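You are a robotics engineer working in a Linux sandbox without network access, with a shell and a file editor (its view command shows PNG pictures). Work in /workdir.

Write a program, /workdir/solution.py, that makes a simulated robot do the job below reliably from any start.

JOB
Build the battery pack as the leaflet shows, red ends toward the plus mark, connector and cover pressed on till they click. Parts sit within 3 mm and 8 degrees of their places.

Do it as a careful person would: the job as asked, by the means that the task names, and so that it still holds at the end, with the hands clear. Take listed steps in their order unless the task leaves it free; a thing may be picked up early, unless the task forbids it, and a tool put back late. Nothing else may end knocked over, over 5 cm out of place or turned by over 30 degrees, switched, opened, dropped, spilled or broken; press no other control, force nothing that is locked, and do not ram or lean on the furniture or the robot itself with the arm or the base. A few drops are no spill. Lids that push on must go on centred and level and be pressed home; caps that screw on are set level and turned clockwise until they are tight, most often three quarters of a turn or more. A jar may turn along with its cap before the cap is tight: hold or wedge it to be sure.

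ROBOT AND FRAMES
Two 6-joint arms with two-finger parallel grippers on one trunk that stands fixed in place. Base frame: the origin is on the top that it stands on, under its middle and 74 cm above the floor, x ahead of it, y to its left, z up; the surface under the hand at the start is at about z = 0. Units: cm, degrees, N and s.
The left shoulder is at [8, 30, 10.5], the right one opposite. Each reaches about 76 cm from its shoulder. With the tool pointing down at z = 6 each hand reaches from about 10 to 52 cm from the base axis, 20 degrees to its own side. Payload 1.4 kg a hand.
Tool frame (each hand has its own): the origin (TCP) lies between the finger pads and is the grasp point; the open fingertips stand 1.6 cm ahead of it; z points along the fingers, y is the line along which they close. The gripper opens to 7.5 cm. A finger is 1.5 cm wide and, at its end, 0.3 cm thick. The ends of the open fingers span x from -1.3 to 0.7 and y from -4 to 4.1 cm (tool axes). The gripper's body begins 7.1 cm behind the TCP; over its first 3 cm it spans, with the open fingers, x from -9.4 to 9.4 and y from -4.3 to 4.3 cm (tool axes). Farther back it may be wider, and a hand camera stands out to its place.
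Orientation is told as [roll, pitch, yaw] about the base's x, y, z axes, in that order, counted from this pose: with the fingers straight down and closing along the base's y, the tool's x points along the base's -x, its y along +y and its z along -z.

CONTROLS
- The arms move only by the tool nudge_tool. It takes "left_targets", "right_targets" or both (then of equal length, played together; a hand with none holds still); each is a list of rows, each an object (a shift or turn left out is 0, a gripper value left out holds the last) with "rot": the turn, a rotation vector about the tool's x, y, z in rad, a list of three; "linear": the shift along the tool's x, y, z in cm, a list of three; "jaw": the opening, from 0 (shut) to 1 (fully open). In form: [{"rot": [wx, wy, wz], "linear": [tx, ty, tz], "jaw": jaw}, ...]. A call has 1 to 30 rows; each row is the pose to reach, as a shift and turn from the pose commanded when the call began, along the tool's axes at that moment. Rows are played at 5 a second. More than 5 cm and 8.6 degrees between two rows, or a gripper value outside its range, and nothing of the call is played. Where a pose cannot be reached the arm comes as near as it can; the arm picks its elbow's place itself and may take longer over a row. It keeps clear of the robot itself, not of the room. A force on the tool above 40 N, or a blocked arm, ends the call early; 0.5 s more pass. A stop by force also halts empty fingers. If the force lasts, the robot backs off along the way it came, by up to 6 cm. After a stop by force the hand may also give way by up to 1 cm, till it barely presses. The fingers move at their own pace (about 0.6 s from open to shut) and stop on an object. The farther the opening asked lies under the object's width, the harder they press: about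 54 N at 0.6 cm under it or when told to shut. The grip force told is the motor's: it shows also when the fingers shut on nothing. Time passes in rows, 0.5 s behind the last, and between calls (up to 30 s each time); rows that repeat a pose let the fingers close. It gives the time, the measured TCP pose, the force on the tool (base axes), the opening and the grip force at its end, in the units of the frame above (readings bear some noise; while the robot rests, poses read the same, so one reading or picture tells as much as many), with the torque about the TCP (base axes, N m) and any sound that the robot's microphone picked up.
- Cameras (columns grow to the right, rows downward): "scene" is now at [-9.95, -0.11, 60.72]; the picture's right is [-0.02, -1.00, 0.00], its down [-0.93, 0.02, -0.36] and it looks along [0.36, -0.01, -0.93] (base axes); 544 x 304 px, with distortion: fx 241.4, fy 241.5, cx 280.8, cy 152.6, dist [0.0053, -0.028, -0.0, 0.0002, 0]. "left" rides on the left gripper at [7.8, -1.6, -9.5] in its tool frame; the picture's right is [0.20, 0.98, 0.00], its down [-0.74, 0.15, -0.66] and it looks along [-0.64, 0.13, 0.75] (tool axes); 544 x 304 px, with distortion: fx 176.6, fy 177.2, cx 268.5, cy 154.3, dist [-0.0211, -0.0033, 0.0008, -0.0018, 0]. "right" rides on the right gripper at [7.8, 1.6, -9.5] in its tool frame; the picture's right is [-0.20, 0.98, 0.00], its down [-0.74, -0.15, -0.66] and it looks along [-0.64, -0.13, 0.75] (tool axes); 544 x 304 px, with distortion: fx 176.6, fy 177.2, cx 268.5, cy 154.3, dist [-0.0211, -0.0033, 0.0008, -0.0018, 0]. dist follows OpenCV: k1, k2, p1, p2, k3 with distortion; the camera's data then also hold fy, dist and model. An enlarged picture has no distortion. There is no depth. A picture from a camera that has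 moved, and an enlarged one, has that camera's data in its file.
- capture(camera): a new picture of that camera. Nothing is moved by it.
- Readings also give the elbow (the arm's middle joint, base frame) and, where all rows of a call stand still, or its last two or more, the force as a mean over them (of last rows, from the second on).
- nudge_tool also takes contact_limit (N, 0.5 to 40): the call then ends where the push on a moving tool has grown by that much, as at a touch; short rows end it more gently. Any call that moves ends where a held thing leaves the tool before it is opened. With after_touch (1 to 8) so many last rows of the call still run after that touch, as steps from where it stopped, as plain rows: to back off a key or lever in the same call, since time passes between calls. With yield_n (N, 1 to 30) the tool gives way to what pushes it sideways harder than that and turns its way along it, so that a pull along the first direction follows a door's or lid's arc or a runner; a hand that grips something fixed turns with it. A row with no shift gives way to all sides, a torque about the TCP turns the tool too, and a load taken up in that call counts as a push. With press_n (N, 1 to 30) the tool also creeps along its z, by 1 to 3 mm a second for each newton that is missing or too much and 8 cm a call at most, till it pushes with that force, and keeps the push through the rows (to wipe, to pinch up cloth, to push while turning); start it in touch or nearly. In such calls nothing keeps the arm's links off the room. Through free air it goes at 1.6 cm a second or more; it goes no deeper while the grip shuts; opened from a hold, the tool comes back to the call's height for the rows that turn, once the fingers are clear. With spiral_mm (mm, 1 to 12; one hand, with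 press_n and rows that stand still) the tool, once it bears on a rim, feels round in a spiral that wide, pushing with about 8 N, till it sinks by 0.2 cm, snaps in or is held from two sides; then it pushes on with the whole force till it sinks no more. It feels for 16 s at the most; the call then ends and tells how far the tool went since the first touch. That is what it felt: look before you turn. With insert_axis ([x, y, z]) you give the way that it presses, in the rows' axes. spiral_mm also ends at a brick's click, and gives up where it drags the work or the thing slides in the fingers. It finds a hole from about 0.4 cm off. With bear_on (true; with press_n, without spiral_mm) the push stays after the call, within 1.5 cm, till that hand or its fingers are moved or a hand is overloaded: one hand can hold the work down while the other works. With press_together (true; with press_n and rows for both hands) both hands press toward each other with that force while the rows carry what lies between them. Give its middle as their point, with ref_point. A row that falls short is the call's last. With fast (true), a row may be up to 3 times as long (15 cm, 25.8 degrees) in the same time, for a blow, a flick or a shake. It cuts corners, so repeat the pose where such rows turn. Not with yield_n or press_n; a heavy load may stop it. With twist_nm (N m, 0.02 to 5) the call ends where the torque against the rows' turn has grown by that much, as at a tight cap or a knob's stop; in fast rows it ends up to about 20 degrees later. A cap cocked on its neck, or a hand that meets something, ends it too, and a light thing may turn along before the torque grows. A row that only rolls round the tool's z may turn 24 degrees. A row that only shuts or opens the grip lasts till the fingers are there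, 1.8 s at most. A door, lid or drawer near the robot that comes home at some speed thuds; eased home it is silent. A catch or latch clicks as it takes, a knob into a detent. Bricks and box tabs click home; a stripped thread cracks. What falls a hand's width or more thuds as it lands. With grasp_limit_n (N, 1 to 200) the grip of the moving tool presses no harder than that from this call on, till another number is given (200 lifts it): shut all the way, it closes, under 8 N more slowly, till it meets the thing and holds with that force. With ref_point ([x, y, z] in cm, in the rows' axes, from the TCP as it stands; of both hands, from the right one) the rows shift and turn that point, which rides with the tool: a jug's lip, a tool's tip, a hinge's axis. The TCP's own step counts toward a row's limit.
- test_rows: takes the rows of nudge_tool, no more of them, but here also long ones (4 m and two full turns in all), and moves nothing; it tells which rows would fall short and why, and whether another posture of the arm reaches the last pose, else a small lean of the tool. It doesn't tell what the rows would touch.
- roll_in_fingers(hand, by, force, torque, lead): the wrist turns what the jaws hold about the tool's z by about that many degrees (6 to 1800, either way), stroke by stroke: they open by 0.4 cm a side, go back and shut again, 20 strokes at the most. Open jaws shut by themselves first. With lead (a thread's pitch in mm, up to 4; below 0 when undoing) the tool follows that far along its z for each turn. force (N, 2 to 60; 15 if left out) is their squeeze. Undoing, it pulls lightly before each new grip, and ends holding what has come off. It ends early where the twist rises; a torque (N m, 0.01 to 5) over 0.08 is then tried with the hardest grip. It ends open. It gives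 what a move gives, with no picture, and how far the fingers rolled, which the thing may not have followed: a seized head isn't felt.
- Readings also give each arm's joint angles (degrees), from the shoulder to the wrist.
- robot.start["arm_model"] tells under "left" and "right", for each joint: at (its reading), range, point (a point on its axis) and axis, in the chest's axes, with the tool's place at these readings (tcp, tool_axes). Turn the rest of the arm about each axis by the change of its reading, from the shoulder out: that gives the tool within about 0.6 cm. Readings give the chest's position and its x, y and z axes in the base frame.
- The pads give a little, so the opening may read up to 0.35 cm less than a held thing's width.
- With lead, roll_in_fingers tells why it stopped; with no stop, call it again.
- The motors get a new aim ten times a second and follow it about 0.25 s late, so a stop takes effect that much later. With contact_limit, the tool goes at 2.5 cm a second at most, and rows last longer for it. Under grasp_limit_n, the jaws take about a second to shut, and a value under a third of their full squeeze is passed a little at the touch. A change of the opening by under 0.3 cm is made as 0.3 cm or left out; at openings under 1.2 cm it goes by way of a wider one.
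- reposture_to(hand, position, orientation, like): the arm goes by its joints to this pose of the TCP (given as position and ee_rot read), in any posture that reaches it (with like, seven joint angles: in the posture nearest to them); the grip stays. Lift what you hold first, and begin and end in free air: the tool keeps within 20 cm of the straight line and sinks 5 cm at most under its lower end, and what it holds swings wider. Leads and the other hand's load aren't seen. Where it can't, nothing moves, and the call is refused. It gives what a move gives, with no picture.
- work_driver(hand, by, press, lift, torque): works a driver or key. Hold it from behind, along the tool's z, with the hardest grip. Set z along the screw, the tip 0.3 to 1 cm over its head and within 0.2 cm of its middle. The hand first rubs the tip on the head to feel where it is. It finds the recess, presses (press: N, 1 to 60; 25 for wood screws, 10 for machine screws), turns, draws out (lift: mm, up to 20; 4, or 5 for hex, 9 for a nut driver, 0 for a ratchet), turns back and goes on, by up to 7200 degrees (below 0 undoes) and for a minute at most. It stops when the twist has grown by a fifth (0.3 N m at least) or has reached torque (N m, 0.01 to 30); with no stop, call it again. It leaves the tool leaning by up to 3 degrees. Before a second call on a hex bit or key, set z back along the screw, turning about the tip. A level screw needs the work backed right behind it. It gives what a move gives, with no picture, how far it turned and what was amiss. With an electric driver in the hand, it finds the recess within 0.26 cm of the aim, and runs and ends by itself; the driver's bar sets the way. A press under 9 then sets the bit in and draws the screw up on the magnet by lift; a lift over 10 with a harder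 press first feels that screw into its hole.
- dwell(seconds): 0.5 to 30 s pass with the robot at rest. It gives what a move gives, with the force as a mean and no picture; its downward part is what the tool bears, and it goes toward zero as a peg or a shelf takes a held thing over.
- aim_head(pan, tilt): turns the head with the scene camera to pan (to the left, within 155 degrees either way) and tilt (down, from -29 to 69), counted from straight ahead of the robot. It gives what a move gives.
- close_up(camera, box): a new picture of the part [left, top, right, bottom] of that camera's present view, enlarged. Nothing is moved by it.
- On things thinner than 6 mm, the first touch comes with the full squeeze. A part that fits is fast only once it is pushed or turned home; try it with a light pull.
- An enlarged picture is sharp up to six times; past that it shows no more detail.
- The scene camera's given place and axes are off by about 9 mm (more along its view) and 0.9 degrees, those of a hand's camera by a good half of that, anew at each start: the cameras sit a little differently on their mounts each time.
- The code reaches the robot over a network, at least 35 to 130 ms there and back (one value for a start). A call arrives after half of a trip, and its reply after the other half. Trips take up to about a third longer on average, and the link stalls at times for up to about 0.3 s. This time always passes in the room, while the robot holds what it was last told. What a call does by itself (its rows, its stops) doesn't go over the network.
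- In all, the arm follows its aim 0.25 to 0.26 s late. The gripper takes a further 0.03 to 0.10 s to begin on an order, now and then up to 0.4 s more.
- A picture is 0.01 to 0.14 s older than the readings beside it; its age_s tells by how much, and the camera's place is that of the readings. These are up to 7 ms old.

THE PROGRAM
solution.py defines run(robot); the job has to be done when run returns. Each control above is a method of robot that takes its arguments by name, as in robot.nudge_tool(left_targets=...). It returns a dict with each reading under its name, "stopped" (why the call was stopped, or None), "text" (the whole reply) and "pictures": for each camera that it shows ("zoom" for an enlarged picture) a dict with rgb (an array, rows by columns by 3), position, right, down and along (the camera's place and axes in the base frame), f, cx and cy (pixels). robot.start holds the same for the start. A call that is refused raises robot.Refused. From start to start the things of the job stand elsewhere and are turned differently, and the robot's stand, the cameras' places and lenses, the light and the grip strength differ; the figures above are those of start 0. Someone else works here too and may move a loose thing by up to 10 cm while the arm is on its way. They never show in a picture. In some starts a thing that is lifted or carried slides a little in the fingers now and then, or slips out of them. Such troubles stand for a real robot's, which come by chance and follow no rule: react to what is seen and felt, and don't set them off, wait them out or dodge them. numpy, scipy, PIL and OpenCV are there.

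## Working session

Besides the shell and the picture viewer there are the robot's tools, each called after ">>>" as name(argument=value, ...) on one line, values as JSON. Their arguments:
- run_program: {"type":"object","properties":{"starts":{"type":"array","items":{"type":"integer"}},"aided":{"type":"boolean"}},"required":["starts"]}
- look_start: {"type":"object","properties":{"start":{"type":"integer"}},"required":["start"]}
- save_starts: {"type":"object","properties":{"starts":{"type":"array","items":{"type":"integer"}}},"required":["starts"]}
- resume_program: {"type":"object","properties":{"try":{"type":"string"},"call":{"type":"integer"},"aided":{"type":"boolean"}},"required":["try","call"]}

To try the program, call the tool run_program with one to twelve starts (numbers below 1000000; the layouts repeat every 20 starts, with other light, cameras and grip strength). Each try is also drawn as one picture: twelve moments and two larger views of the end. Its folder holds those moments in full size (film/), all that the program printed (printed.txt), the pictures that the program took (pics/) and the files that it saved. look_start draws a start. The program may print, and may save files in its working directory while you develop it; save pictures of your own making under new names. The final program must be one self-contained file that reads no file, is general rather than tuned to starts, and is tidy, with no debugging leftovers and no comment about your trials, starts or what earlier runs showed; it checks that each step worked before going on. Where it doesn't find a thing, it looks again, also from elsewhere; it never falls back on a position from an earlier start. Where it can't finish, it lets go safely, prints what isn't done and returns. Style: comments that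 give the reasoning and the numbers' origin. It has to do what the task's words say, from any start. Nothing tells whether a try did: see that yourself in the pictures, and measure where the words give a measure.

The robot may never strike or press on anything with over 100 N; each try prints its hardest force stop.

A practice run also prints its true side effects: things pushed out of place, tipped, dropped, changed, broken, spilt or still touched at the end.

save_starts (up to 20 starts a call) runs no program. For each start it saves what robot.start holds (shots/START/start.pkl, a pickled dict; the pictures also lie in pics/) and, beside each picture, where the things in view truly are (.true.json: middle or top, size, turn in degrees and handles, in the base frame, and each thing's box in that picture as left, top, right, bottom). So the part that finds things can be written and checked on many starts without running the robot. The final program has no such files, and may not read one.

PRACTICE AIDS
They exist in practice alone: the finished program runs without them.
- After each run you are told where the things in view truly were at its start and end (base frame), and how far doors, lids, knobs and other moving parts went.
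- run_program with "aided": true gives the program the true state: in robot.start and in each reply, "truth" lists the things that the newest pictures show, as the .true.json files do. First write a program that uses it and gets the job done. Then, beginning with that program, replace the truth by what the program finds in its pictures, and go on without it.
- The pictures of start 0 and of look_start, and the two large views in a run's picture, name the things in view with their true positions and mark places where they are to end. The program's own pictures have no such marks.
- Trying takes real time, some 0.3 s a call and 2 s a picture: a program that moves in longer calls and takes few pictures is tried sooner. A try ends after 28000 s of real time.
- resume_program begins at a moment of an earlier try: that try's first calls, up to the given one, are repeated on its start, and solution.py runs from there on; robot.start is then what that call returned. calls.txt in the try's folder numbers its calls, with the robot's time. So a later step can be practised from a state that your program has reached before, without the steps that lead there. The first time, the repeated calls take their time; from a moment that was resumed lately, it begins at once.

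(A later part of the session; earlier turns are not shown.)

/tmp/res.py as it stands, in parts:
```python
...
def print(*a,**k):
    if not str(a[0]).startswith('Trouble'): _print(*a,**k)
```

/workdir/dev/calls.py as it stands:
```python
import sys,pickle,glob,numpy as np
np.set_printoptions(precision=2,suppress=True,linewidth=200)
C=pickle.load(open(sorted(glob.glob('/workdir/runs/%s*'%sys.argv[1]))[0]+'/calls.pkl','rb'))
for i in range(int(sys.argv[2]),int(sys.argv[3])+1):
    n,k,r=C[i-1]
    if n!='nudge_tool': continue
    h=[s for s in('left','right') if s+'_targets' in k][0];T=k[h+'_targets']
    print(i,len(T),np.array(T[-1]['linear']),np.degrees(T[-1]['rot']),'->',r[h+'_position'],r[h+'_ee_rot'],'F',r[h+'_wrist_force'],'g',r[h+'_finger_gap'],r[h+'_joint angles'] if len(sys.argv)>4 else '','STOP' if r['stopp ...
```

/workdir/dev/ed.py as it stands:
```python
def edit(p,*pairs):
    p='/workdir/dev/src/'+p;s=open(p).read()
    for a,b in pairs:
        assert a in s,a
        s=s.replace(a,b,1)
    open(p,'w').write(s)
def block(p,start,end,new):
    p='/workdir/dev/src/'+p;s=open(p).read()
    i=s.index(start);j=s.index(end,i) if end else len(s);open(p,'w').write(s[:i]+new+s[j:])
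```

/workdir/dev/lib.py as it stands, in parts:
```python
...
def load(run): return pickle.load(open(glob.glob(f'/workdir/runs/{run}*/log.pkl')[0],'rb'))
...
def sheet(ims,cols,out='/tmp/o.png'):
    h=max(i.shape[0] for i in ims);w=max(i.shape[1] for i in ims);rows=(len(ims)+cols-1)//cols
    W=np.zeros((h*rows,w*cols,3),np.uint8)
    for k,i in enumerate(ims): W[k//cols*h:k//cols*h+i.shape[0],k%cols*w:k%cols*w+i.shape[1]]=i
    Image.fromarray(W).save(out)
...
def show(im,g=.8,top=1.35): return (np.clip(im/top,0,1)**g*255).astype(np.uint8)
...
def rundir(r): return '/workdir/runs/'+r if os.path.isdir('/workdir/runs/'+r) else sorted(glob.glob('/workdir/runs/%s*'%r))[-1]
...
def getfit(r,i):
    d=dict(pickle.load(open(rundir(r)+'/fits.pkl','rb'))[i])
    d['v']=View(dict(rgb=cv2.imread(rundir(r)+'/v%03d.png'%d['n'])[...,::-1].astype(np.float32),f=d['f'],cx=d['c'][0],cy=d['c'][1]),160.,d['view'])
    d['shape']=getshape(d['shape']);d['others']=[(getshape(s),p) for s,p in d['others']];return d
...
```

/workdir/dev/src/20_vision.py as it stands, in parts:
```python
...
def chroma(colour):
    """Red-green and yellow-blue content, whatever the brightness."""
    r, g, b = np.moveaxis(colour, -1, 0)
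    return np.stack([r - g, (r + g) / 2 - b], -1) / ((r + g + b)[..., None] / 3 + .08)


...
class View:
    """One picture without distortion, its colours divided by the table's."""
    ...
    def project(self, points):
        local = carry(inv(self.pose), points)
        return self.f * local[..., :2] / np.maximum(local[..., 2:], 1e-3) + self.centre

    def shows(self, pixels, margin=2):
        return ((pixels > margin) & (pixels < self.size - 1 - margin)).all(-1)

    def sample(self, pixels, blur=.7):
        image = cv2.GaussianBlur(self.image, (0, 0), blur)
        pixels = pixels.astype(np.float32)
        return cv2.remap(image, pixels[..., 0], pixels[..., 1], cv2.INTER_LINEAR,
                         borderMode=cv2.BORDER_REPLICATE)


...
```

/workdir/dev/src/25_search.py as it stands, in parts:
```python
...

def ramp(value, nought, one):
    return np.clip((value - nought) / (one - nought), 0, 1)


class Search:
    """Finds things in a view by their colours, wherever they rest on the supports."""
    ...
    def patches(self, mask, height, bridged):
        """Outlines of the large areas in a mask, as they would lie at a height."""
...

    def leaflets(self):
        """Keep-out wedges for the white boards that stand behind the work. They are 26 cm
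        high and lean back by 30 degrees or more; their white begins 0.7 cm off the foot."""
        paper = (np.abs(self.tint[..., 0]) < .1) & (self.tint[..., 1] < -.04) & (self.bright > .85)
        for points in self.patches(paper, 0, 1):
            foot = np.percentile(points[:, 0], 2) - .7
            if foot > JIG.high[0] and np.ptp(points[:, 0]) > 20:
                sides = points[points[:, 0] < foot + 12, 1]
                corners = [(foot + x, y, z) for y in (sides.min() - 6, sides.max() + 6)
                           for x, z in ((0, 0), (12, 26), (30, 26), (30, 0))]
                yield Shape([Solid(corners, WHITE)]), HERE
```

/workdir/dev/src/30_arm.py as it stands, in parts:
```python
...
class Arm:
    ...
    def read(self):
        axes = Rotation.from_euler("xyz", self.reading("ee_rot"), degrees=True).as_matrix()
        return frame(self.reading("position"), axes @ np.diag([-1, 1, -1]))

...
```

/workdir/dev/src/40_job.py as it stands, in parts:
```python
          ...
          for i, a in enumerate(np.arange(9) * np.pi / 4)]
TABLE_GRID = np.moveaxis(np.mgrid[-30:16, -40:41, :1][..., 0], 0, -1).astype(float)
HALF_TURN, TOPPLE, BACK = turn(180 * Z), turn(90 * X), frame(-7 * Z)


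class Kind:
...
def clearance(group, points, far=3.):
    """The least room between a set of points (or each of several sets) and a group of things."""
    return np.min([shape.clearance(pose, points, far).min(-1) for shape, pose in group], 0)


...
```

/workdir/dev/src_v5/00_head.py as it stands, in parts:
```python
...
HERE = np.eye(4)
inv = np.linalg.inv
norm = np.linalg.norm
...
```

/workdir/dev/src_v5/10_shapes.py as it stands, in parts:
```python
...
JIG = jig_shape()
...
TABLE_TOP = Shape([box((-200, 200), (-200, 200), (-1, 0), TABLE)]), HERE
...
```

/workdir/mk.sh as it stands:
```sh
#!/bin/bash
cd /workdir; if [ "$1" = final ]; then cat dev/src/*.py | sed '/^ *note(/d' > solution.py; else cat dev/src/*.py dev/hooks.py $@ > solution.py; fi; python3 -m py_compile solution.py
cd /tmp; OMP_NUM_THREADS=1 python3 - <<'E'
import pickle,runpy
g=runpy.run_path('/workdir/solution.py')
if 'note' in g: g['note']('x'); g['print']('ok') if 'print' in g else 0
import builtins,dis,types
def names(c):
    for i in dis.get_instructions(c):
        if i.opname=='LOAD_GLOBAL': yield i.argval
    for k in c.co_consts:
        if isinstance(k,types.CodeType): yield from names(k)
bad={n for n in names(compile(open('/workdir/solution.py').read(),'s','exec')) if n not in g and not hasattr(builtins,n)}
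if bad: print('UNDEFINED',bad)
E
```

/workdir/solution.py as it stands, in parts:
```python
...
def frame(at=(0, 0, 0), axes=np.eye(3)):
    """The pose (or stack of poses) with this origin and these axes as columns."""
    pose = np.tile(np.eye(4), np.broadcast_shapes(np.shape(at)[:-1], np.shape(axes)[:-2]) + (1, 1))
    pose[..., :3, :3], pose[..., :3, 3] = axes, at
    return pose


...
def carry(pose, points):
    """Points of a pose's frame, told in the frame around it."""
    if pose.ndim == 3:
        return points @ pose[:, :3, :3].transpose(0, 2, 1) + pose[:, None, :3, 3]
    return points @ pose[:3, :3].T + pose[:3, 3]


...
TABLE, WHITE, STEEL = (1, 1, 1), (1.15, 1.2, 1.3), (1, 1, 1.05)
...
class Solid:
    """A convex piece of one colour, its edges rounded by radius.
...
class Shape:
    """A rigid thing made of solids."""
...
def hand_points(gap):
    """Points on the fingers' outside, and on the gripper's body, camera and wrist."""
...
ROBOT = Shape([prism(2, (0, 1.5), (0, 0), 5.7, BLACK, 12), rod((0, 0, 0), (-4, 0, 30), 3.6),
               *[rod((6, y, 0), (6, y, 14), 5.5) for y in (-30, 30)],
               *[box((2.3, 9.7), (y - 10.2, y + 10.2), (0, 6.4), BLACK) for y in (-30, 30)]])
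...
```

```bash
cd /workdir && cat dev/lib.py; ls runs/050_start1020/v1[0-6]*.png
```

```text
import glob,os,sys,pickle,time,json
for _f in sorted(glob.glob('/workdir/dev/src/*.py')): exec(compile(open(_f).read(),_f,'exec'))
from PIL import Image
np.set_printoptions(precision=3,suppress=True,linewidth=170)
def load(run): return pickle.load(open(glob.glob(f'/workdir/runs/{run}*/log.pkl')[0],'rb'))
def bytag(log,tag,name='close_up'): return [list(e[2]['pictures'].values())[0] for e in log if e[0]==name and e[1]['tag']==tag]
def draw(view,items,others=(),s=2,g=.65,sp=2.5):
    im=np.clip(view.image/max(1.,np.percentile(view.image,99.5)),0,1)**g
    im=cv2.resize((im*255).astype(np.uint8),None,fx=s,fy=s,interpolation=cv2.INTER_CUBIC)
    cols=[(255,255,0),(255,0,255),(0,255,0),(255,0,0)]
    for i,(sh,po) in enumerate(items):
        pts=outline(sh,po,view,[o for o in list(others)+list(items) if o[1] is not po],sp)[0]
        for u in np.round((view.project(pts)+.5)*s-.5).astype(int):
            if 0<=u[0]<im.shape[1] and 0<=u[1]<im.shape[0]: im[u[1],u[0]]=cols[i%4]
    return im
def sheet(ims,cols,out='/tmp/o.png'):
    h=max(i.shape[0] for i in ims);w=max(i.shape[1] for i in ims);rows=(len(ims)+cols-1)//cols
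    W=np.zeros((h*rows,w*cols,3),np.uint8)
    for k,i in enumerate(ims): W[k//cols*h:k//cols*h+i.shape[0],k%cols*w:k%cols*w+i.shape[1]]=i
    Image.fromarray(W).save(out)
def tool(r,h='right'): return frame(r[h+'_position'],Rotation.from_euler('xyz',r[h+'_ee_rot'],degrees=True).as_matrix()@np.diag([-1,1,-1]))
def state_before(log,pic):
    "last readings before a picture"
    last={}
    for e in log:
        last={**last,**e[2]}
        if any(p is pic for p in e[2].get('pictures',{}).values()): return last
def face(view,pose,o,a,b,ra,rb,s=60,grid=1.):
    A,B=np.meshgrid(np.arange(ra[0],ra[1],1/s),np.arange(rb[1],rb[0],-1/s))
    uv=view.project(carry(pose,np.array(o)+A[...,None]*a+B[...,None]*b))
    im=(np.clip(view.sample(uv,.3)/1.3,0,1)**.7*255).astype(np.uint8).copy()
    for g in np.arange(np.ceil(ra[0]/grid)*grid,ra[1],grid):
        u=int(round((g-ra[0])*s));im[::5,min(u,im.shape[1]-1)]=(255,0,255);cv2.putText(im,'%g'%round(g,2),(u+2,12),0,.4,(255,0,0),1)
    for g in np.arange(np.ceil(rb[0]/grid)*grid,rb[1],grid):
        u=int(round((rb[1]-g)*s));im[min(u,im.shape[0]-1),::5]=(255,0,255);cv2.putText(im,'%g'%round(g,2),(2,u-2),0,.4,(255,0,0),1)
    return im
LAYOUT=CASE_AT={0:(28.6,0),1:(38.6,0),2:(38.6,5),3:(38.6,0),4:(38.6,0),5:(38.6,5),6:(38.6,5),7:(38.6,-10),8:(38.6,-10),9:(38.6,0),10:(33.6,-5),11:(33.6,0),12:(33.6,0),13:(38.6,5),14:(33.6,-5),15:(38.6,0),16:(38.6,0),17:(38.6,0),18:(38.6,10),19:(33.6,-5)}
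def survey(i):
    log=pickle.load(open('/workdir/runs/%s_start%d/log.pkl'%('011' if i<10 else '012',i),'rb'))
    whole=bytag(log,'full')[0];v=View(stitched(bytag(log,'tile'),whole),table_colour(whole),camera_pose(whole))
    return v,log
def show(im,g=.8,top=1.35): return (np.clip(im/top,0,1)**g*255).astype(np.uint8)
_S={}
def sv(i):
    if not _S: _S.update(pickle.load(open('/workdir/dev/surveys.pkl','rb')))
    im,f,c,P,tr=_S[i];return View(dict(rgb=im.astype(np.float32),f=f,cx=c[0],cy=c[1]),1.,P),list({(t['name'],round(t['centre'][1])):t for t in tr}.values())
def note(*a): print(*a)
def rundir(r): return '/workdir/runs/'+r if os.path.isdir('/workdir/runs/'+r) else sorted(glob.glob('/workdir/runs/%s*'%r))[-1]
def getshape(s):
    if isinstance(s,str): return JIG if s=='jig' else [k.forms[-(s[:2]=='ly')] for k in (BOARD,CELL,CONNECTOR,COVER,*PLATES.values()) if s.endswith(k.name)][0].shape
    return Shape([Solid(c,col,radius=r,plain=True) for c,col,r in s])
def getfit(r,i):
    d=dict(pickle.load(open(rundir(r)+'/fits.pkl','rb'))[i])
    d['v']=View(dict(rgb=cv2.imread(rundir(r)+'/v%03d.png'%d['n'])[...,::-1].astype(np.float32),f=d['f'],cx=d['c'][0],cy=d['c'][1]),160.,d['view'])
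    d['shape']=getshape(d['shape']);d['others']=[(getshape(s),p) for s,p in d['others']];return d
def overlay(r,i,size=(640,400),pad=25,whole=False):
    d=getfit(r,i);v=d['v'];u=v.project(carry(d['pose'],d['shape'].box))
    lo=np.clip(u.min(0)-pad,0,v.size-40);hi=np.clip(u.max(0)+pad,lo+40,v.size)
    if whole: lo,hi=np.zeros(2),v.size
    s=float(min(np.array(size)/(hi-lo)));s=min(s,4)
    im=draw(v,[(d['shape'],d['pose'])],d['others'],s=s,sp=4/s)[int(lo[1]*s):int(hi[1]*s),int(lo[0]*s):int(hi[0]*s)].copy()
    cv2.putText(im,'%d q%.2f'%(i,d['q']),(2,12),0,.45,(255,0,0),1);return im
def plot(series,title,w=420,h=280,grid=None):
    im=np.full((h,w,3),255,np.uint8);lo=min(np.min(s) for s in series);hi=max(np.max(s) for s in series)+1e-6
    Yp=lambda v:(h-8-(np.asarray(v)-lo)/(hi-lo)*(h-26)).astype(int)
    if grid:
        for g in np.arange(np.ceil(lo/grid)*grid,hi,grid): im[Yp(g),::3]=170
    for s,c in zip(series,[(0,0,255),(255,0,0),(0,150,0)]):
        p=np.c_[np.linspace(4,w-4,len(s)).astype(int),Yp(s)];cv2.polylines(im,[p.astype(np.int32)],False,c,1,cv2.LINE_AA)
        for q in p: cv2.circle(im,tuple(q.tolist()),1,c,-1)
    cv2.putText(im,'%s %.2f..%.2f'%(title,lo,hi),(3,12),0,.45,(0,0,0),1);return im
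runs/050_start1020/v103.png
runs/050_start1020/v105.png
runs/050_start1020/v114.png
runs/050_start1020/v117.png
runs/050_start1020/v120.png
runs/050_start1020/v143.png
runs/050_start1020/v145.png
runs/050_start1020/v150.png
runs/050_start1020/v152.png
```

```bash
cd /workdir && grep -m2 -E "survey base|identify white" runs/050_start1020/notes.txt | cut -c1-400; ls runs/050_start1020/v0[01]*.png; cat > /tmp/q.py <<'E'
exec(open('/workdir/dev/lib.py').read())
r='050_start1020'
F=pickle.load(open(rundir(r)+'/fits.pkl','rb'));S=pickle.load(open(rundir(r)+'/states.pkl','rb'))
st=S[sorted(k for k in S if k!='start')[0]]
print([c for c,p in st['leaflets']])
ims=[]
for n in (F[0]['n'],179,117,152):
    i=[j for j,f in enumerate(F) if f['n']==n][-1];d=getfit(r,i);v=d['v']
    im=show(v.image).copy()
    for c,p in st['leaflets']:
        u=v.project(c)
        if np.abs(u).max()<1e4: cv2.polylines(im,[cv2.convexHull(u.astype(np.int32))],True,(255,0,0),2)
    ims.append(cv2.resize(im,(800,int(800*im.shape[0]/im.shape[1])),interpolation=cv2.INTER_AREA)[:520])
sheet(ims,2)
E
OMP_NUM_THREADS=1 python3 /tmp/q.py
```

```text
[15]    identify white plate [(0.63, 20.8, -19.9), (0.67, -12.4, -22.1), (0.61, 24.9, -20.7), (0.52, -12.4, -6.6), (0.58, 26.3, -20.9), (0.56, 20.6, -19.8), (0.25, 27.5, -19.2), (0.11, 22.5, -19.3), (0.09, -6.8, 32.0)]
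[15] survey base [-29.61  -0.96   0.  ] 3 2 [('cover', 10.0, 11.2), ('cell', -12.6, 13.1), ('cell', -12.7, 17.7), ('cell', -12.6, 8.5), ('cell', -12.7, 22.3), ('cell', -13.0, -2.9), ('cell', -12.5, 4.0), ('board', -27.7, -16.3), ('connector', 7.8, -4.7), ('blue plate', -12.4, -16.9), ('white plate', -12.4, -22.1), ('white plate', 20.8, -19.9), ('red plate', -12.4, -11.7)]
runs/050_start1020/v015.png
runs/050_start1020/v018.png
[array([[17.971,  0.208,  0.   ],
       [29.971,  0.208, 26.   ],
       [47.971,  0.208, 26.   ],
       [47.971,  0.208,  0.   ],
       [17.971, 20.183,  0.   ],
       [29.971, 20.183, 26.   ],
       [47.971, 20.183, 26.   ],
       [47.971, 20.183,  0.   ]]), array([[ 18.552,  51.232,   0.   ],
       [ 30.552,  51.232,  26.   ],
       [ 48.552,  51.232,  26.   ],
       [ 48.552,  51.232,   0.   ],
       [ 18.552, 105.276,   0.   ],
       [ 30.552, 105.276,  26.   ],
       [ 48.552, 105.276,  26.   ],
       [ 48.552, 105.276,   0.   ]])]
```

View /tmp/o.png

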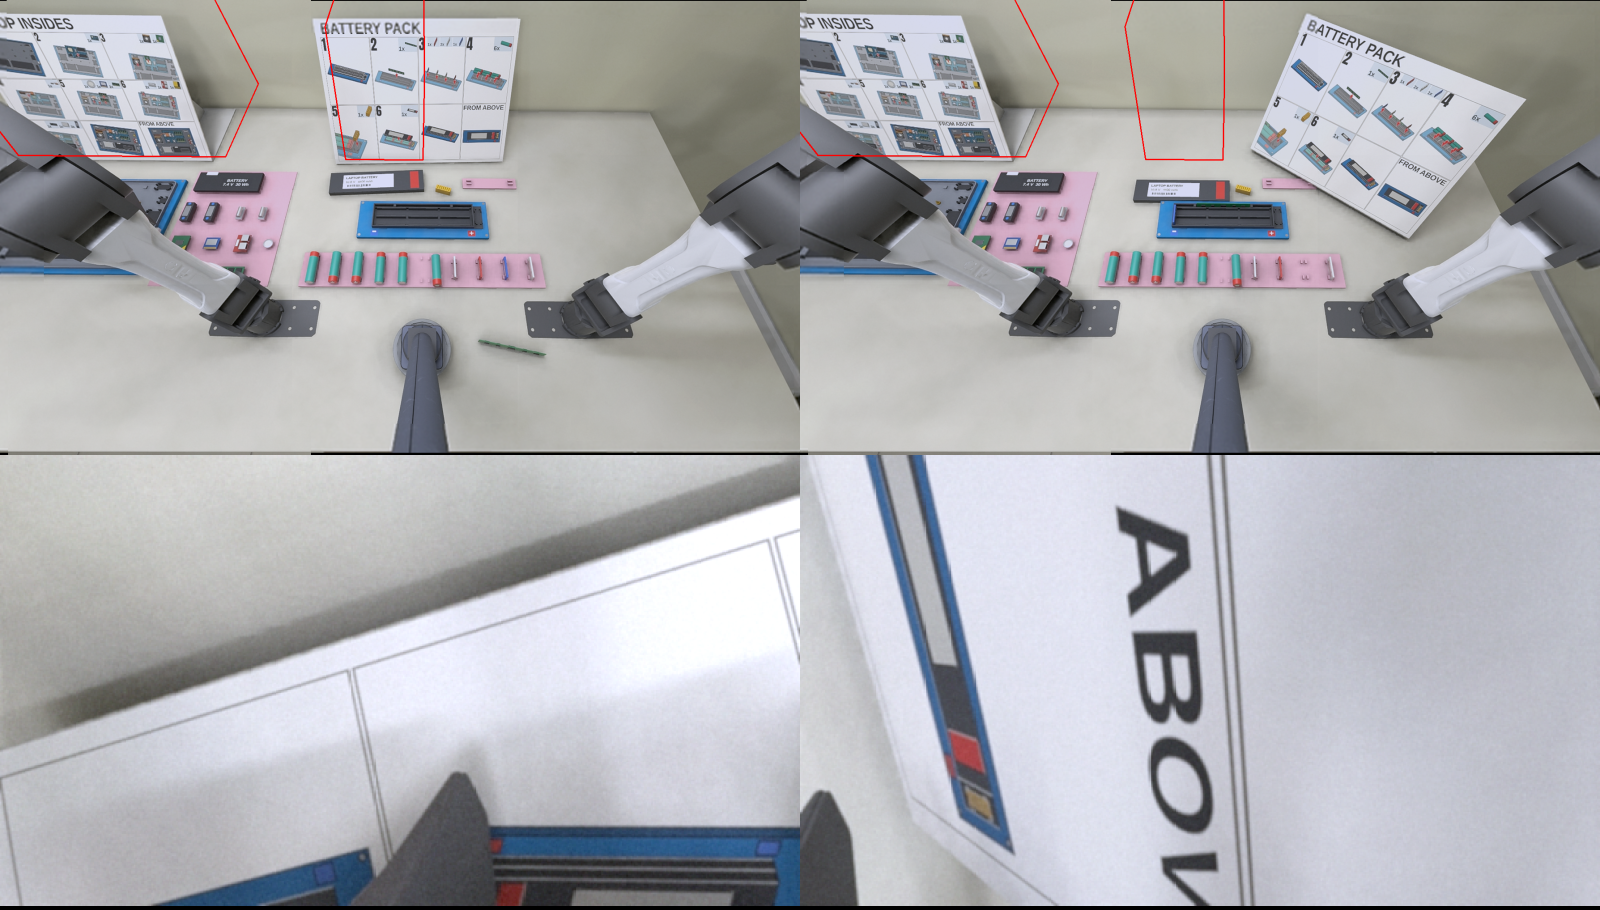

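```bash
cd /workdir && cat > /tmp/q.py <<'E'
exec(open('/workdir/dev/lib.py').read())
out={}
for r in sorted(glob.glob('/workdir/runs/0[345]*/states.pkl')):
    d=os.path.dirname(r)
    try:
        S=pickle.load(open(r,'rb'));F=pickle.load(open(d+'/fits.pkl','rb'))
        if F[0]['by']!='find_jig': continue
        st=S[sorted(k for k in S if k!='start')[0]]
    except Exception as e: continue
    s=int(d.split('start')[-1])
    f=F[0];out[s]=dict(png=d+'/v%03d.png'%f['n'],f=f['f'],c=f['c'],pose=inv(f['pose'])@f['view'],base=st['base'],wedges=[c for c,p in st['leaflets']])
pickle.dump(out,open('/workdir/dev/firsts.pkl','wb'));print(len(out))
for L in range(20):
    print(L,' | '.join('%d: '%s+' '.join('%.0f[%.0f,%.0f]'%(c[0,0],c[:,1].min(),c[:,1].max()) for c in v['wedges'] if c[:,1].min()<30) for s,v in sorted(out.items()) if s%20==L))
E
OMP_NUM_THREADS=1 python3 /tmp/q.py; python3 - <<'E'
import pickle,glob
seen={}
for f in sorted(glob.glob('/workdir/runs/0[45]*/calls.pkl')):
    s=int(f.split('start')[-1].split('/')[0])
    if s%20 in seen: continue
    for n,k,r in pickle.load(open(f,'rb'))[:20]:
        for t in r.get('truth',[]):
            if 'leaflet' in t['name'] and t['centre'][1]<45: seen[s%20]=t
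for k in sorted(seen): print(k,{a:b for a,b in seen[k].items() if a not in('name','box','boxes')})
E
```

```text
100
0 0: 16[-28,31] | 20: 16[-28,31] | 40: 16[-29,31] | 60: 16[-28,31] | 80: 16[-28,31] | 100: 16[-29,31] | 120: 16[-28,31] | 140: 16[-28,31] | 1000: 16[-28,31] | 1020: 18[0,20]
1 1: 17[-23,36] | 41: 17[-23,36] | 61: 17[-23,37] | 81: 17[-23,36] | 1001: 17[-23,37]
2 2: 16[-29,30] | 42: 16[-29,30] | 62: 16[-29,30] | 82: 16[-28,30] | 1002: 16[-29,30]
3 3: 16[-36,23] | 43: 16[-36,23] | 63: 16[-36,23] | 83: 16[-36,23] | 1003: 16[-36,23]
4 24: 16[-34,25] | 44: 16[-33,26] | 64: 16[-34,25] | 84: 16[-33,26]
5 25: 15[-36,23] | 45: 15[-36,23] | 65: 15[-36,23] | 85: 15[-36,23]
6 6: 16[-30,28] | 46: 16[-30,29] | 66: 16[-31,28] | 86: 16[-30,29]
7 27: 16[-31,28] | 47: 17[-31,28] | 67: 16[-31,28] | 87: 16[-31,28]
8 8: 17[-31,28] | 28: 17[-31,28] | 48: 16[-31,28] | 68: 17[-31,28] | 88: 17[-31,28] | 1008: 13[-30,28]
9 29: 17[-38,21] | 49: 16[-38,21] | 69: 16[-38,21] | 89: 16[-38,21]
10 10: 15[-33,25] | 50: 15[-33,26] | 70: 15[-33,25] | 90: 15[-33,26]
11 31: 15[-29,30] | 51: 16[-29,29] | 71: 15[-29,29] | 91: 16[-30,30] | 1011: 16[-29,30]
12 12: 15[-28,31] | 52: 15[-29,31] | 72: 15[-29,30] | 92: 15[-28,31] | 1012: 15[-28,31]
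13 13: 15[-25,34] | 33: 16[-25,34] | 53: 16[-25,34] | 73: 16[-25,34] | 93: 16[-25,34]
14 14: 17[-30,24] | 34: 16[-33,26] | 54: 16[-33,27] | 74: 16[-33,27] | 94: 16[-32,27] | 1014: 16[-32,27]
15 15: 16[-30,29] | 55: 16[-30,29] | 75: 17[-30,30] | 95: 16[-29,30] | 1015: 16[-29,30]
16 16: 16[-31,28] | 56: 16[-31,27] | 76: 16[-32,27] | 96: 16[-31,28] | 1016: 16[-31,27]
17 37: 16[-28,30] | 57: 16[-29,30] | 77: 16[-29,30] | 97: 15[-29,30]
18 38: 16[-21,38] | 58: 16[-21,38] | 78: 16[-21,38] | 98: 16[-21,38]
19 19: 16[-36,23] | 39: 16[-36,24] | 59: 16[-36,23] | 79: 16[-36,24] | 99: 16[-36,23] | 1019: 16[-36,23]
18 {'centre': [64.4, 16.6, 13.3], 'size': [42.0, 19.3, 26.5], 'yaw': -89.0, 'tilt': 0, 'foot_top_z': [0.0, 26.5]}
```

```bash
cd /workdir && cat > /workdir/dev/first.py <<'E'
exec(open('/workdir/dev/lib.py').read())
FI=pickle.load(open('/workdir/dev/firsts.pkl','rb'))
def first(s):
    d=FI[s];return View(dict(rgb=cv2.imread(d['png'])[...,::-1].astype(np.float32),f=d['f'],cx=d['c'][0],cy=d['c'][1]),160.,d['pose'])
E
cat > /tmp/q.py <<'E'
exec(open('/workdir/dev/first.py').read())
ims=[]
for s in (1020,1008,14,1000):
    v=first(s);S=Search(v,[TABLE_TOP])
    paper = (np.abs(S.tint[..., 0]) < .1) & (S.tint[..., 1] < -.04) & (S.bright > .85)
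    g=lambda a:np.repeat((np.clip(a,0,1)*255).astype(np.uint8)[...,None],3,2)
    for im in (show(v.image),g(paper),g(.5-S.tint[...,1]*4)):
        ims.append(cv2.resize(im[:400,300:1300],(560,224),interpolation=cv2.INTER_AREA))
sheet(ims,3)
E
OMP_NUM_THREADS=1 python3 /tmp/q.py
```

```text
(no output)
```

View /tmp/o.png

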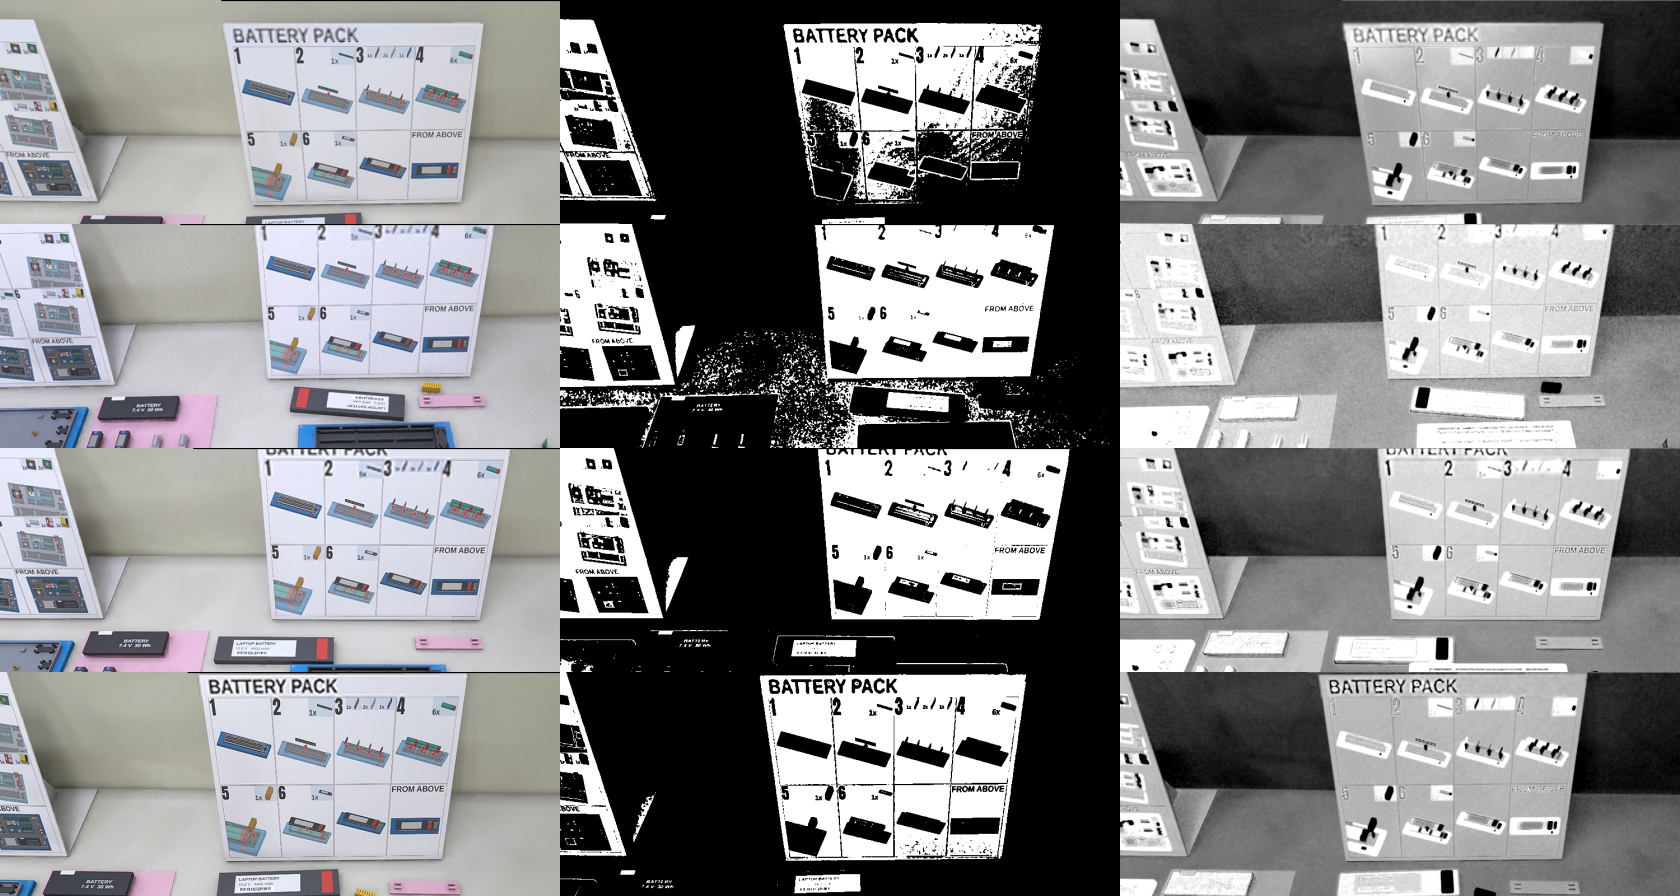

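```bash
cd /workdir && cat > /tmp/q.py <<'E'
exec(open('/workdir/dev/first.py').read())
ring=np.array([(x,y,0) for x in np.arange(-9,15,.5) for y in np.arange(-22,22,.5)]);ring=ring[JIG.clearance(HERE,ring)>1.5]
def tab(v):
    u=v.project(ring);u=u[v.shows(u)];p=v.sample(u[None],1.5)[0]
    return p
rows=[]
for s in sorted(FI):
    v=first(s);p=tab(v);m=np.median(p,0)
    c=np.median([w[0,0] for w in FI[s]['wedges'] if w[:,1].min()<30]);w=[w for w in FI[s]['wedges'] if w[:,1].min()<30][0];y=w[:,1].mean()
    L=np.array([(c+x,y+t,0) for x in np.arange(3,14,.5) for t in np.arange(-9,9,.5)]);q=v.sample(v.project(L)[None],1.)[0];q=q[q.sum(1)>np.percentile(q.sum(1),50)]
    q=np.median(q,0)/m
    d=os.path.dirname(FI[s]['png']);F=pickle.load(open(d+'/fits.pkl','rb'));h=[]
    for i in [i for i,f in enumerate(F) if f['by']=='meet_jig'][:2]:
        g=getfit(d.split('/')[-1],i);g['v'].pose=inv(g['pose'])@g['v'].pose;h+=list(chroma(np.median(tab(g['v']),0)))
    rows.append([s,*chroma(m),m[1],*chroma(q),q[2],*(h+[0]*4)[:4]])
R=np.array(rows)
for j,n in enumerate('t0 t1 level leaf0 leaf1 leafB l0 l1 r0 r1'.split(),1):
    o=np.argsort(R[:,j]);print(n,np.percentile(R[:,j],[0,5,50,95,100]),R[o[:2],0].astype(int),R[o[-2:],0].astype(int))
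E
OMP_NUM_THREADS=1 python3 /tmp/q.py
```

```text
t0 [-0.001  0.011  0.021  0.038  0.049] [  79 1019] [96 42]
t1 [-0.04  -0.03  -0.011 -0.001  0.014] [1008   73] [1000 1020]
level [0.892 0.927 0.974 1.009 1.05 ] [42 16] [1014   79]
leaf0 [-0.066 -0.043 -0.029 -0.019 -0.014] [79 42] [98 58]
leaf1 [-0.09  -0.067 -0.055 -0.046 -0.039] [79 52] [82 42]
leafB [1.119 1.133 1.172 1.248 1.301] [58 38] [ 42 140]
l0 [0.049 0.055 0.078 0.139 0.291] [10 65] [16 20]
l1 [-0.035 -0.025 -0.007  0.058  0.164] [38 10] [ 20 140]
r0 [0.012 0.034 0.056 0.078 0.101] [1001   79] [  76 1003]
r1 [-0.056 -0.047 -0.018  0.002  0.022] [  49 1003] [1014 1020]
```

```bash
cd /workdir && cat > /tmp/q.py <<'E'
exec(open('/workdir/dev/first.py').read())
def leaf(self,thr,useb):
    tint = cv2.GaussianBlur(self.tint, (0, 0), 1.5)
    beside = cv2.remap(tint, self.view.project(TABLE_GRID[30:]).astype(np.float32), None, cv2.INTER_NEAREST)
    tint = tint-np.median(beside[norm(beside, axis=2) < .07], 0)
    paper = (np.abs(tint[..., 0]) < .1) & (tint[..., 1] < -thr) & (self.bright > useb)
    for points in self.patches(paper, 0, 1):
        foot = np.percentile(points[:, 0], 2) - .7
        if foot > JIG.high[0] and np.ptp(points[:, 0]) > 20:
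            sides = points[points[:, 0] < foot + 12, 1]
            yield foot,sides.min(),sides.max()
res={}
for s in sorted(FI):
    S=Search(first(s),[TABLE_TOP])
    for thr in (.015,.02,.025,.03,.035,.04):
        res[s,thr]=[l for l in leaf(S,thr,.85) if l[1]<25 and l[2]>-25]
for thr in (.015,.02,.025,.03,.035,.04):
    bad=[]
    for s in sorted(FI):
        ref=np.median([res[t,.03][0] for t in FI if t%20==s%20 and res[t,.03]],0)
        if len(res[s,thr])!=1 or np.any(np.abs(res[s,thr][0]-ref)>(1,2,2)): bad.append((s,[(np.array(l)-ref).round().tolist() for l in res[s,thr]]))
    print(thr,len(bad),bad[:9])
E
OMP_NUM_THREADS=1 python3 /tmp/q.py
```

```text
0.015 1 [(92, [[-6.0, 1.0, -1.0]])]
0.02 0 []
0.025 0 []
0.03 0 []
0.035 0 []
0.04 0 []
```

```bash
cd /workdir && python3 - <<'E'
exec(open('/workdir/dev/ed.py').read())
block('25_search.py','    def leaflets(self):',None,'''    def leaflets(self):
        """Keep-out wedges for the white boards that stand behind the work. They are at least
        42 cm wide and 26 high and lean back by 30 degrees or more; their white begins 0.7 cm
        off the foot. Paper is bluer than the table next to it by 0.04 to 0.09."""
        tint = cv2.GaussianBlur(self.tint, (0, 0), 1.5)
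        behind = self.view.project(TABLE_GRID[TABLE_GRID[:, 0, 0] > 0]).astype(np.float32)
        table = cv2.remap(tint, behind, None, cv2.INTER_NEAREST)
        tint -= np.median(table[norm(table, axis=2) < .08], 0)
        paper = (np.abs(tint[..., 0]) < .1) & (tint[..., 1] < -.028) & (self.bright > .85)
        for points in self.patches(paper, 0, 1):
            foot = np.percentile(points[:, 0], 2) - .7
            if foot > JIG.high[0] and np.ptp(points[:, 0]) > 20:
                sides = points[points[:, 0] < foot + 12, 1]
                margin = 6 + max(42 - np.ptp(sides), 0)     # the rest may lie to either side
                corners = [(foot + x, y, z) for y in (sides.min() - margin, sides.max() + margin)
                           for x, z in ((0, 0), (12, 26), (30, 26), (30, 0))]
                yield Shape([Solid(corners, WHITE)]), HERE
''')
edit('40_job.py',("TABLE_GRID = np.moveaxis(np.mgrid[-30:16, -40:41, :1][..., 0], 0, -1).astype(float)\n",""))
edit('25_search.py',("def ramp(","TABLE_GRID = np.moveaxis(np.mgrid[-30:16, -40:41, :1][..., 0], 0, -1).astype(float)\n\n\ndef ramp("))
E
./mk.sh; cat > /tmp/q2.py <<'E'
exec(open('/workdir/dev/first.py').read())
for L in range(20):
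    print(L,' | '.join(' '.join('%.0f[%.0f,%.0f]'%(w.low[0],w.low[1],w.high[1]) for w,_ in Search(first(s),[TABLE_TOP]).leaflets()) for s in sorted(FI)[::-1] if s%20==L)[:190])
E
OMP_NUM_THREADS=1 python3 /tmp/q2.py; cat > /tmp/q.py <<'E'
import pickle,glob,numpy as np,runpy,os
os.chdir('/tmp')
g=runpy.run_path('/workdir/solution.py');globals().update(g)
np.set_printoptions(precision=1,suppress=True,linewidth=200)
def cl(r,s):
    axes = Rotation.from_euler("xyz", r[s+"_ee_rot"], degrees=True).as_matrix()
    P=frame(r[s+"_position"], axes @ np.diag([-1, 1, -1]))
    pts=np.vstack(hand_points(r[s+'_finger_gap']));W=carry(P,pts)
    per=[Shape([so]).clearance(HERE,W,30) for so in ROBOT.solids]
    return np.array([p.min() for p in per]),pts[per[int(np.argmin([p.min() for p in per]))].argmin()]
for f in sorted(glob.glob('/workdir/runs/050_*/calls.pkl')):
    C=pickle.load(open(f,'rb'));low=[]
    for i,(n,k,r) in enumerate(C):
        if n=='nudge_tool' and 'text' in r:
            s='left' if 'left_targets' in k else 'right'
            if "robot's body" in r['text']: print(f.split('/')[3],i+1,len(k[s+'_targets']),s,np.array(r[s+'_position']),np.array(r[s+'_ee_rot']),'elb %d'%r[s+'_joint angles'][3],*cl(r,s))
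E
python3 /tmp/q.py
```

```text
0 16[-28,32] 17[49,111] | 16[-28,31] 16[48,107] | 16[48,109] 16[-28,31] | 8[65,149] 16[-28,31] 16[48,109] | 16[-29,31] 16[46,101] | 16[-28,31] 10[48,122] | 16[48,119] 16[-28,31] | 11[47,113] 1
1 18[-23,37] 17[49,116] | 13[75,155] 16[48,113] 17[-23,36] | 17[-23,37] 17[49,108] | 17[-23,36] 16[48,114] | 16[48,113] 17[-23,36]
2 16[-29,30] 16[47,107] | 16[-28,30] 16[48,105] | 16[-28,30] 16[49,115] | 16[-29,30] 16[48,111] | 11[69,152] 16[-29,30] 16[48,115]
3 16[-36,23] 16[48,114] | 16[-36,23] 16[48,112] | 16[-36,23] 17[48,110] | 16[-36,23] 16[47,112] | 16[47,111] 16[-36,23]
4 16[-33,26] 16[48,104] | 16[47,112] 16[-34,25] | 16[-33,26] 16[48,112] | 17[-34,25] 16[47,110]
5 15[-36,23] 16[48,106] | 15[-36,23] 17[48,115] | 15[-36,23] 16[48,109] | 15[-36,23] 16[48,113]
6 16[-30,29] 17[48,113] | 16[-31,28] 16[45,101] | 16[-30,29] 16[48,110] | 16[-30,28] 16[47,113]
7 16[-31,28] 16[47,111] | 16[47,110] 16[-31,28] | 17[-31,28] 17[47,111] | 16[-31,28] 16[48,112]
8 17[-31,28] 16[46,108] | 17[-31,28] 17[47,112] | 8[-129,-48] 14[88,162] 17[-31,28] 16[48,112] | 16[-31,28] 16[47,111] | 12[79,163] 17[-31,28] 16[47,110] | 17[-31,28] 16[47,112]
9 16[-38,21] 16[47,112] | 16[47,112] 17[-38,21] | 16[-38,21] 16[48,113] | 17[-38,21] 17[48,113]
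10 15[-33,26] 16[48,113] | 15[-33,25] 16[47,111] | 15[-33,26] 16[48,111] | 16[47,110] 15[-33,26]
11 16[-29,30] 16[48,105] | 16[-29,30] 16[48,114] | 15[-29,29] 14[47,112] | 15[68,148] 16[48,112] 16[-29,30] | 15[-29,30] 16[48,103]
12 15[-28,31] 16[48,114] | 16[47,112] 15[-28,31] | 15[-29,30] 16[47,107] | 15[-29,31] 16[48,113] | 15[-28,31] 16[48,105]
13 16[48,113] 16[-25,34] | 16[-25,34] 16[47,111] | 16[47,111] 16[-25,34] | 16[-25,34] 16[47,111] | 16[47,112] 16[-25,34]
14 8[-128,-49] 16[-32,27] 16[48,113] | 13[76,159] 16[-32,27] 16[48,114] | 16[-32,27] 16[48,114] | 16[-33,27] 16[48,111] | 16[-33,26] 16[47,106] | 16[-33,27] 16[48,113]
15 16[-29,30] 16[48,113] | 16[-29,30] 17[49,112] | 17[-30,30] 17[48,113] | 16[-30,29] 16[47,111] | 16[-30,29] 16[48,111]
16 16[-31,28] 17[48,114] | 16[-31,28] 17[49,115] | 16[-31,27] 16[48,110] | 16[-31,28] 16[48,114] | 16[-31,28] 16[48,114]
17 16[47,111] 15[-29,30] | 16[-29,30] 16[48,112] | 16[-28,30] 16[48,113] | 16[-28,30] 16[48,106]
18 16[48,113] 16[-21,38] | 16[-21,38] 16[46,102] | 16[47,111] 16[-21,38] | 16[-21,38] 16[49,110]
19 16[-36,23] 16[48,113] | 16[-36,23] 17[48,108] | 9[-128,-50] 15[76,155] 16[-36,24] 16[48,115] | 16[-36,23] 17[48,114] | 16[-36,24] 17[49,112] | 16[-36,23] 16[48,104]
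050_start1000 59 7 right [ -2.9 -13.6   8.8] [ 0.2 -6.6 77.7] elb 126 [ 7.1  1.3  3.9 29.8  4.8 24.3] [-10.5   3.5 -17. ]
050_start1000 84 8 left [  0.1 -16.9   2.9] [   0.9  -17.5 -103.7] elb 70 [ 5.8  0.8  1.9 29.1  0.4 24. ] [-3.5  2.9 -2.9]
050_start1000 102 18 right [ -2.9 -13.8   8.9] [-0.1 -5.8 77.8] elb 125 [ 7.1  1.3  3.9 29.8  4.6 24.2] [-10.5   3.5 -17. ]
050_start1019 65 8 right [  0.3 -12.3   2.3] [  0.8 -10.  144.9] elb 139 [ 3.2  1.7  3.5 29.5  1.8 24.2] [-10.5  -3.5 -17. ]
```

```bash
cd /workdir && awk -F'[][]' '$2>=96 && $2<=175' runs/050_start1016/notes.txt | grep -v "fit[0-9]\|identify" | cut -c1-200; python3 dev/calls.py 050_start1016 100 122 j; awk -F'[][]' '$2>=95 && $2<=160' runs/050_start1003/notes.txt | grep -E "plan|comb|identify blue|sighted|TROUBLE" | cut -c1-200
```

```text
[96]    last blue plate q0.49 n86 [-0.08  0.05 -0.    0.   -0.01  0.41]
[98]    sound 0.01
[101]    gap 0 -> 0.26 56.5
[102]    load q0.43 [-0.07  0.04 -0.    0.   -0.01 -0.56] 
[103] place right blue plate t=181
[105]    load q0.36 [-0.05  0.   -0.   -0.   -0.   -0.01] 
[105]    miss [3.13 1.07 0.22]
[109]    load q0.46 [ 0.01  0.   -0.    0.   -0.   -0.01] 
[109]    miss [0.97 0.45 1.13]
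[116]    trimmed [-0.77 -0.95 -0.48 -2.78  2.02  0.08]
[117] TROUBLE something holds the hand off its place
[119]    ! nudge_tool right hand out of reach, approached as far as the arm can: row 2 (row 2: the arm can't take that pose from this posture; short by 0.9 cm and 0.0 degrees)
[120] set_down right t=206
[121]    ! nudge_tool right hand out of reach, approached as far as the arm can: row 1 (row 1: the arm can't take that pose from this posture; short by 0.9 cm and 2.0 degrees)
[122] TROUBLE the arm was stopped on its way
[124]    ! nudge_tool right hand out of reach, approached as far as the arm can: row 1 (row 1: the arm can't take that pose from this posture; short by 0.7 cm and 0.0 degrees)
[125] set_down right t=212
[132]    gap 2.63 -> 2.66 0.0
[145] survey base [-38.28  -0.6    0.01] 3 2 [('cover', 9.3, 10.7), ('cell', -12.4, 8.6), ('cell', -12.7, 13.2), ('cell', -12.4, 17.7), ('cell', -12.5, 22.3), ('cell', -12.4, 3.9), ('cell', -12.3, -0.
[145] plan right blue plate [  5.06 -27.69   0.9 ] grasp [-0.95  0.    1.74] [ 0.42 -0.   -0.91] seat [-0.36 10.65  2.1 ]
[145] pick right blue plate t=252
[147]    sighted [0.98, 0.98] [  -2.2    -1.22   -0.     -0.01   -0.11 -179.96]
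[147] plan right blue plate [  2.86 -28.91   0.9 ] grasp [0.95 0.   1.74] [-0.42  0.   -0.91] seat [-0.36 10.65  2.1 ]
[147] pick right blue plate t=266
[150]    sighted [0.98, 0.98] [   1.3     1.64    0.      0.02   -0.21 -179.66]
[154]    last blue plate q0.48 n85 [-0.19 -0.51  0.   -0.36 -0.01 -0.08]
[156]    sound 0.07
[159]    gap 0 -> 0.26 56.8
[160]    load q0.50 [-0.3   0.03  0.    0.01  0.    0.1 ] 
[161] place right blue plate t=286
[164]    load q0.58 [-0.06  0.   -0.   -0.   -0.   -0.01] 
[164]    miss [0.32 0.64 2.23]
[168]    load q0.55 [ 0.02  0.   -0.    0.   -0.   -0.01] 
[168]    miss [0.14 0.25 0.01]
100 2 [-0.14  0.12 -0.07] [-0.15 -0.14  0.09] -> [25.23, -15.81, 3.91] [4.3, -17.5, -0.9] F [-0.4, -1.7, -1.5] g 2.54 [35.1, -12.0, 0.0, 134.7, 40.5, 96.6, 34.3] 
101 2 [ 0.  0. -0.] [ 0.  0. -0.] -> [25.27, -15.86, 3.9] [4.3, -17.5, -1.0] F [-0.2, -0.1, -0.2] g 0.26 [34.9, -12.0, 0.0, 134.7, 40.5, 96.6, 34.2] 
103 4 [-1.29  0.32 -4.07] [ 0.  0. -0.] -> [25.18, -15.77, 7.98] [4.2, -17.2, -0.8] F [-0.4, -0.7, -1.5] g 0.26 [35.2, -14.0, 0.0, 126.6, 51.0, 96.5, 34.4] 
104 29 [-10.5   27.46   5.56] [-0.91  1.04 -0.63] -> [38.46, 13.95, 8.33] [10.5, -19.8, -2.2] F [-1.8, -2.2, -2.5] g 0.26 [53.0, 62.4, 0.0, 19.5, 77.9, 99.7, 51.6] 
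106 4 [1.27 0.94 0.39] [-1.44 -0.94  0.33] -> [35.53, 12.45, 6.52] [5.3, -16.5, -0.2] F [6.9, 8.4, 1.3] g 0.26 [54.6, 55.4, 0.0, 36.2, 74.3, 100.2, 52.8] 
107 2 [-0.32  0.34 -0.49] [-0.54 -0.63  0.25] -> [35.85, 12.95, 7.78] [7.1, -17.7, -1.1] F [-4.5, -5.9, -2.1] g 0.26 [54.7, 55.5, 0.0, 33.4, 75.1, 100.3, 53.2] 
108 2 [ 0.14 -0.1   0.18] [ 0.16  0.19 -0.15] -> [35.83, 12.95, 7.55] [7.0, -17.6, -1.0] F [0.0, -0.7, -1.6] g 0.26 [54.7, 55.3, 0.0, 34.1, 74.7, 100.3, 53.2] 
110 4 [-0.58 -0.59  1.5 ] [ 1.77  1.8  -0.44] -> [37.5, 13.73, 7.86] [8.9, -18.8, -1.3] F [-4.4, -6.0, -2.2] g 0.26 [53.6, 61.0, 0.0, 23.0, 77.7, 99.9, 51.9] 
111 3 [ 0.6  -0.64  0.39] [ 0.61  0.6  -0.02] -> [36.38, 12.11, 5.85] [4.4, -15.4, -0.1] F [3.6, 4.2, 2.4] g 0.26 [53.5, 59.5, 0.0, 29.8, 77.9, 99.6, 51.9] 
112 2 [-0.44  0.4  -0.34] [-0.56 -0.52  0.13] -> [36.99, 12.89, 6.68] [6.4, -16.8, -0.7] F [-4.2, -5.5, -1.3] g 0.26 [53.5, 60.9, 0.0, 25.5, 78.4, 99.7, 51.9] 
113 2 [ 0.13 -0.19  0.06] [ 0.55  0.49 -0.13] -> [37.15, 13.05, 6.64] [6.8, -17.0, -0.8] F [-1.7, -3.5, -0.4] g 0.26 [53.4, 61.4, 0.0, 24.6, 78.4, 99.6, 51.9] 
114 2 [ 0.23 -0.19  0.  ] [-0.    0.03 -0.  ] -> [36.42, 12.19, 5.92] [4.5, -15.5, -0.1] F [2.8, 4.1, 1.0] g 0.26 [53.5, 59.8, 0.0, 29.1, 78.2, 99.6, 51.9] 
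115 2 [-0.4   0.34 -0.3 ] [-0.49 -0.45  0.13] -> [36.66, 12.42, 6.83] [5.6, -16.3, -0.5] F [-3.9, -4.5, -1.9] g 0.26 [53.4, 59.7, 0.0, 27.3, 78.8, 99.7, 51.9] 
116 2 [-0.06  0.13  0.25] [ 0.21  0.13 -0.09] -> [37.62, 13.59, 7.01] [8.2, -18.1, -1.3] F [-3.3, -5.0, -0.6] g 0.26 [53.4, 62.1, 0.0, 22.7, 77.9, 99.7, 51.9] 
118 1 [ 0. -0.  0.] [ 0.  0. -0.] -> [15.9, 52.06, 12.02] [0.2, 0.1, 64.6] F [-0.2, 1.0, 0.3] g 0.0 [-65.5, 3.0, 0.0, 102.6, 74.5, 90.2, -0.9] 
119 3 [-0.79  0.34 -2.38] [-0. -0.  0.] -> [38.13, 14.34, 8.09] [10.7, -19.7, -2.1] F [-1.9, -2.1, -1.0] g 0.26 [53.4, 62.1, 0.0, 20.7, 77.0, 99.7, 51.9] 
121 30 [ -8.31 -37.5   -4.37] [-15.01  10.53 -75.88] -> [38.64, 14.17, 8.13] [10.6, -20.3, -0.9] F [-2.1, -3.2, -1.6] g 0.26 [52.9, 62.8, 0.0, 19.3, 77.2, 99.6, 50.2] 
[108] plan right board [ -1.49 -27.86   0.9 ] grasp [2.92 0.   1.8 ] [-0.14  0.   -0.99] seat [2.4 0.  2.1]
[110]    sighted [0.67, 0.67] [-0.07  0.06 -0.    0.    0.   -0.67]
[132] plan left blue plate [-12.28 -16.98   1.4 ] grasp [-0.95  0.    1.74] [ 0.42 -0.   -0.91] seat [-0.36 10.65  2.1 ]
[136]    identify blue plate [(0.41, -11.5, -17.2)]
[136]    sighted [0.6, 0.6] [ 0.76 -0.21 -0.5   0.    0.08 -0.1 ]
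[136] TROUBLE a pose is out of reach
[151]    identify blue plate [(0.41, -12.3, -17.0), (0.06, -8.2, 45.7), (0.06, -7.1, 45.6)]
[151] plan right blue plate [-12.28 -16.98   1.4 ] grasp [-0.95  0.    1.74] [ 0.42 -0.   -0.91] seat [-0.36 10.65  2.1 ]
[153]    identify blue plate [(0.42, -12.4, -16.8), (0.06, -14.3, -16.7), (0.07, -10.7, -17.4)]
[153]    sighted [0.71, 0.71] [-0.14  0.14 -0.   -0.   -0.07 -0.48]
```

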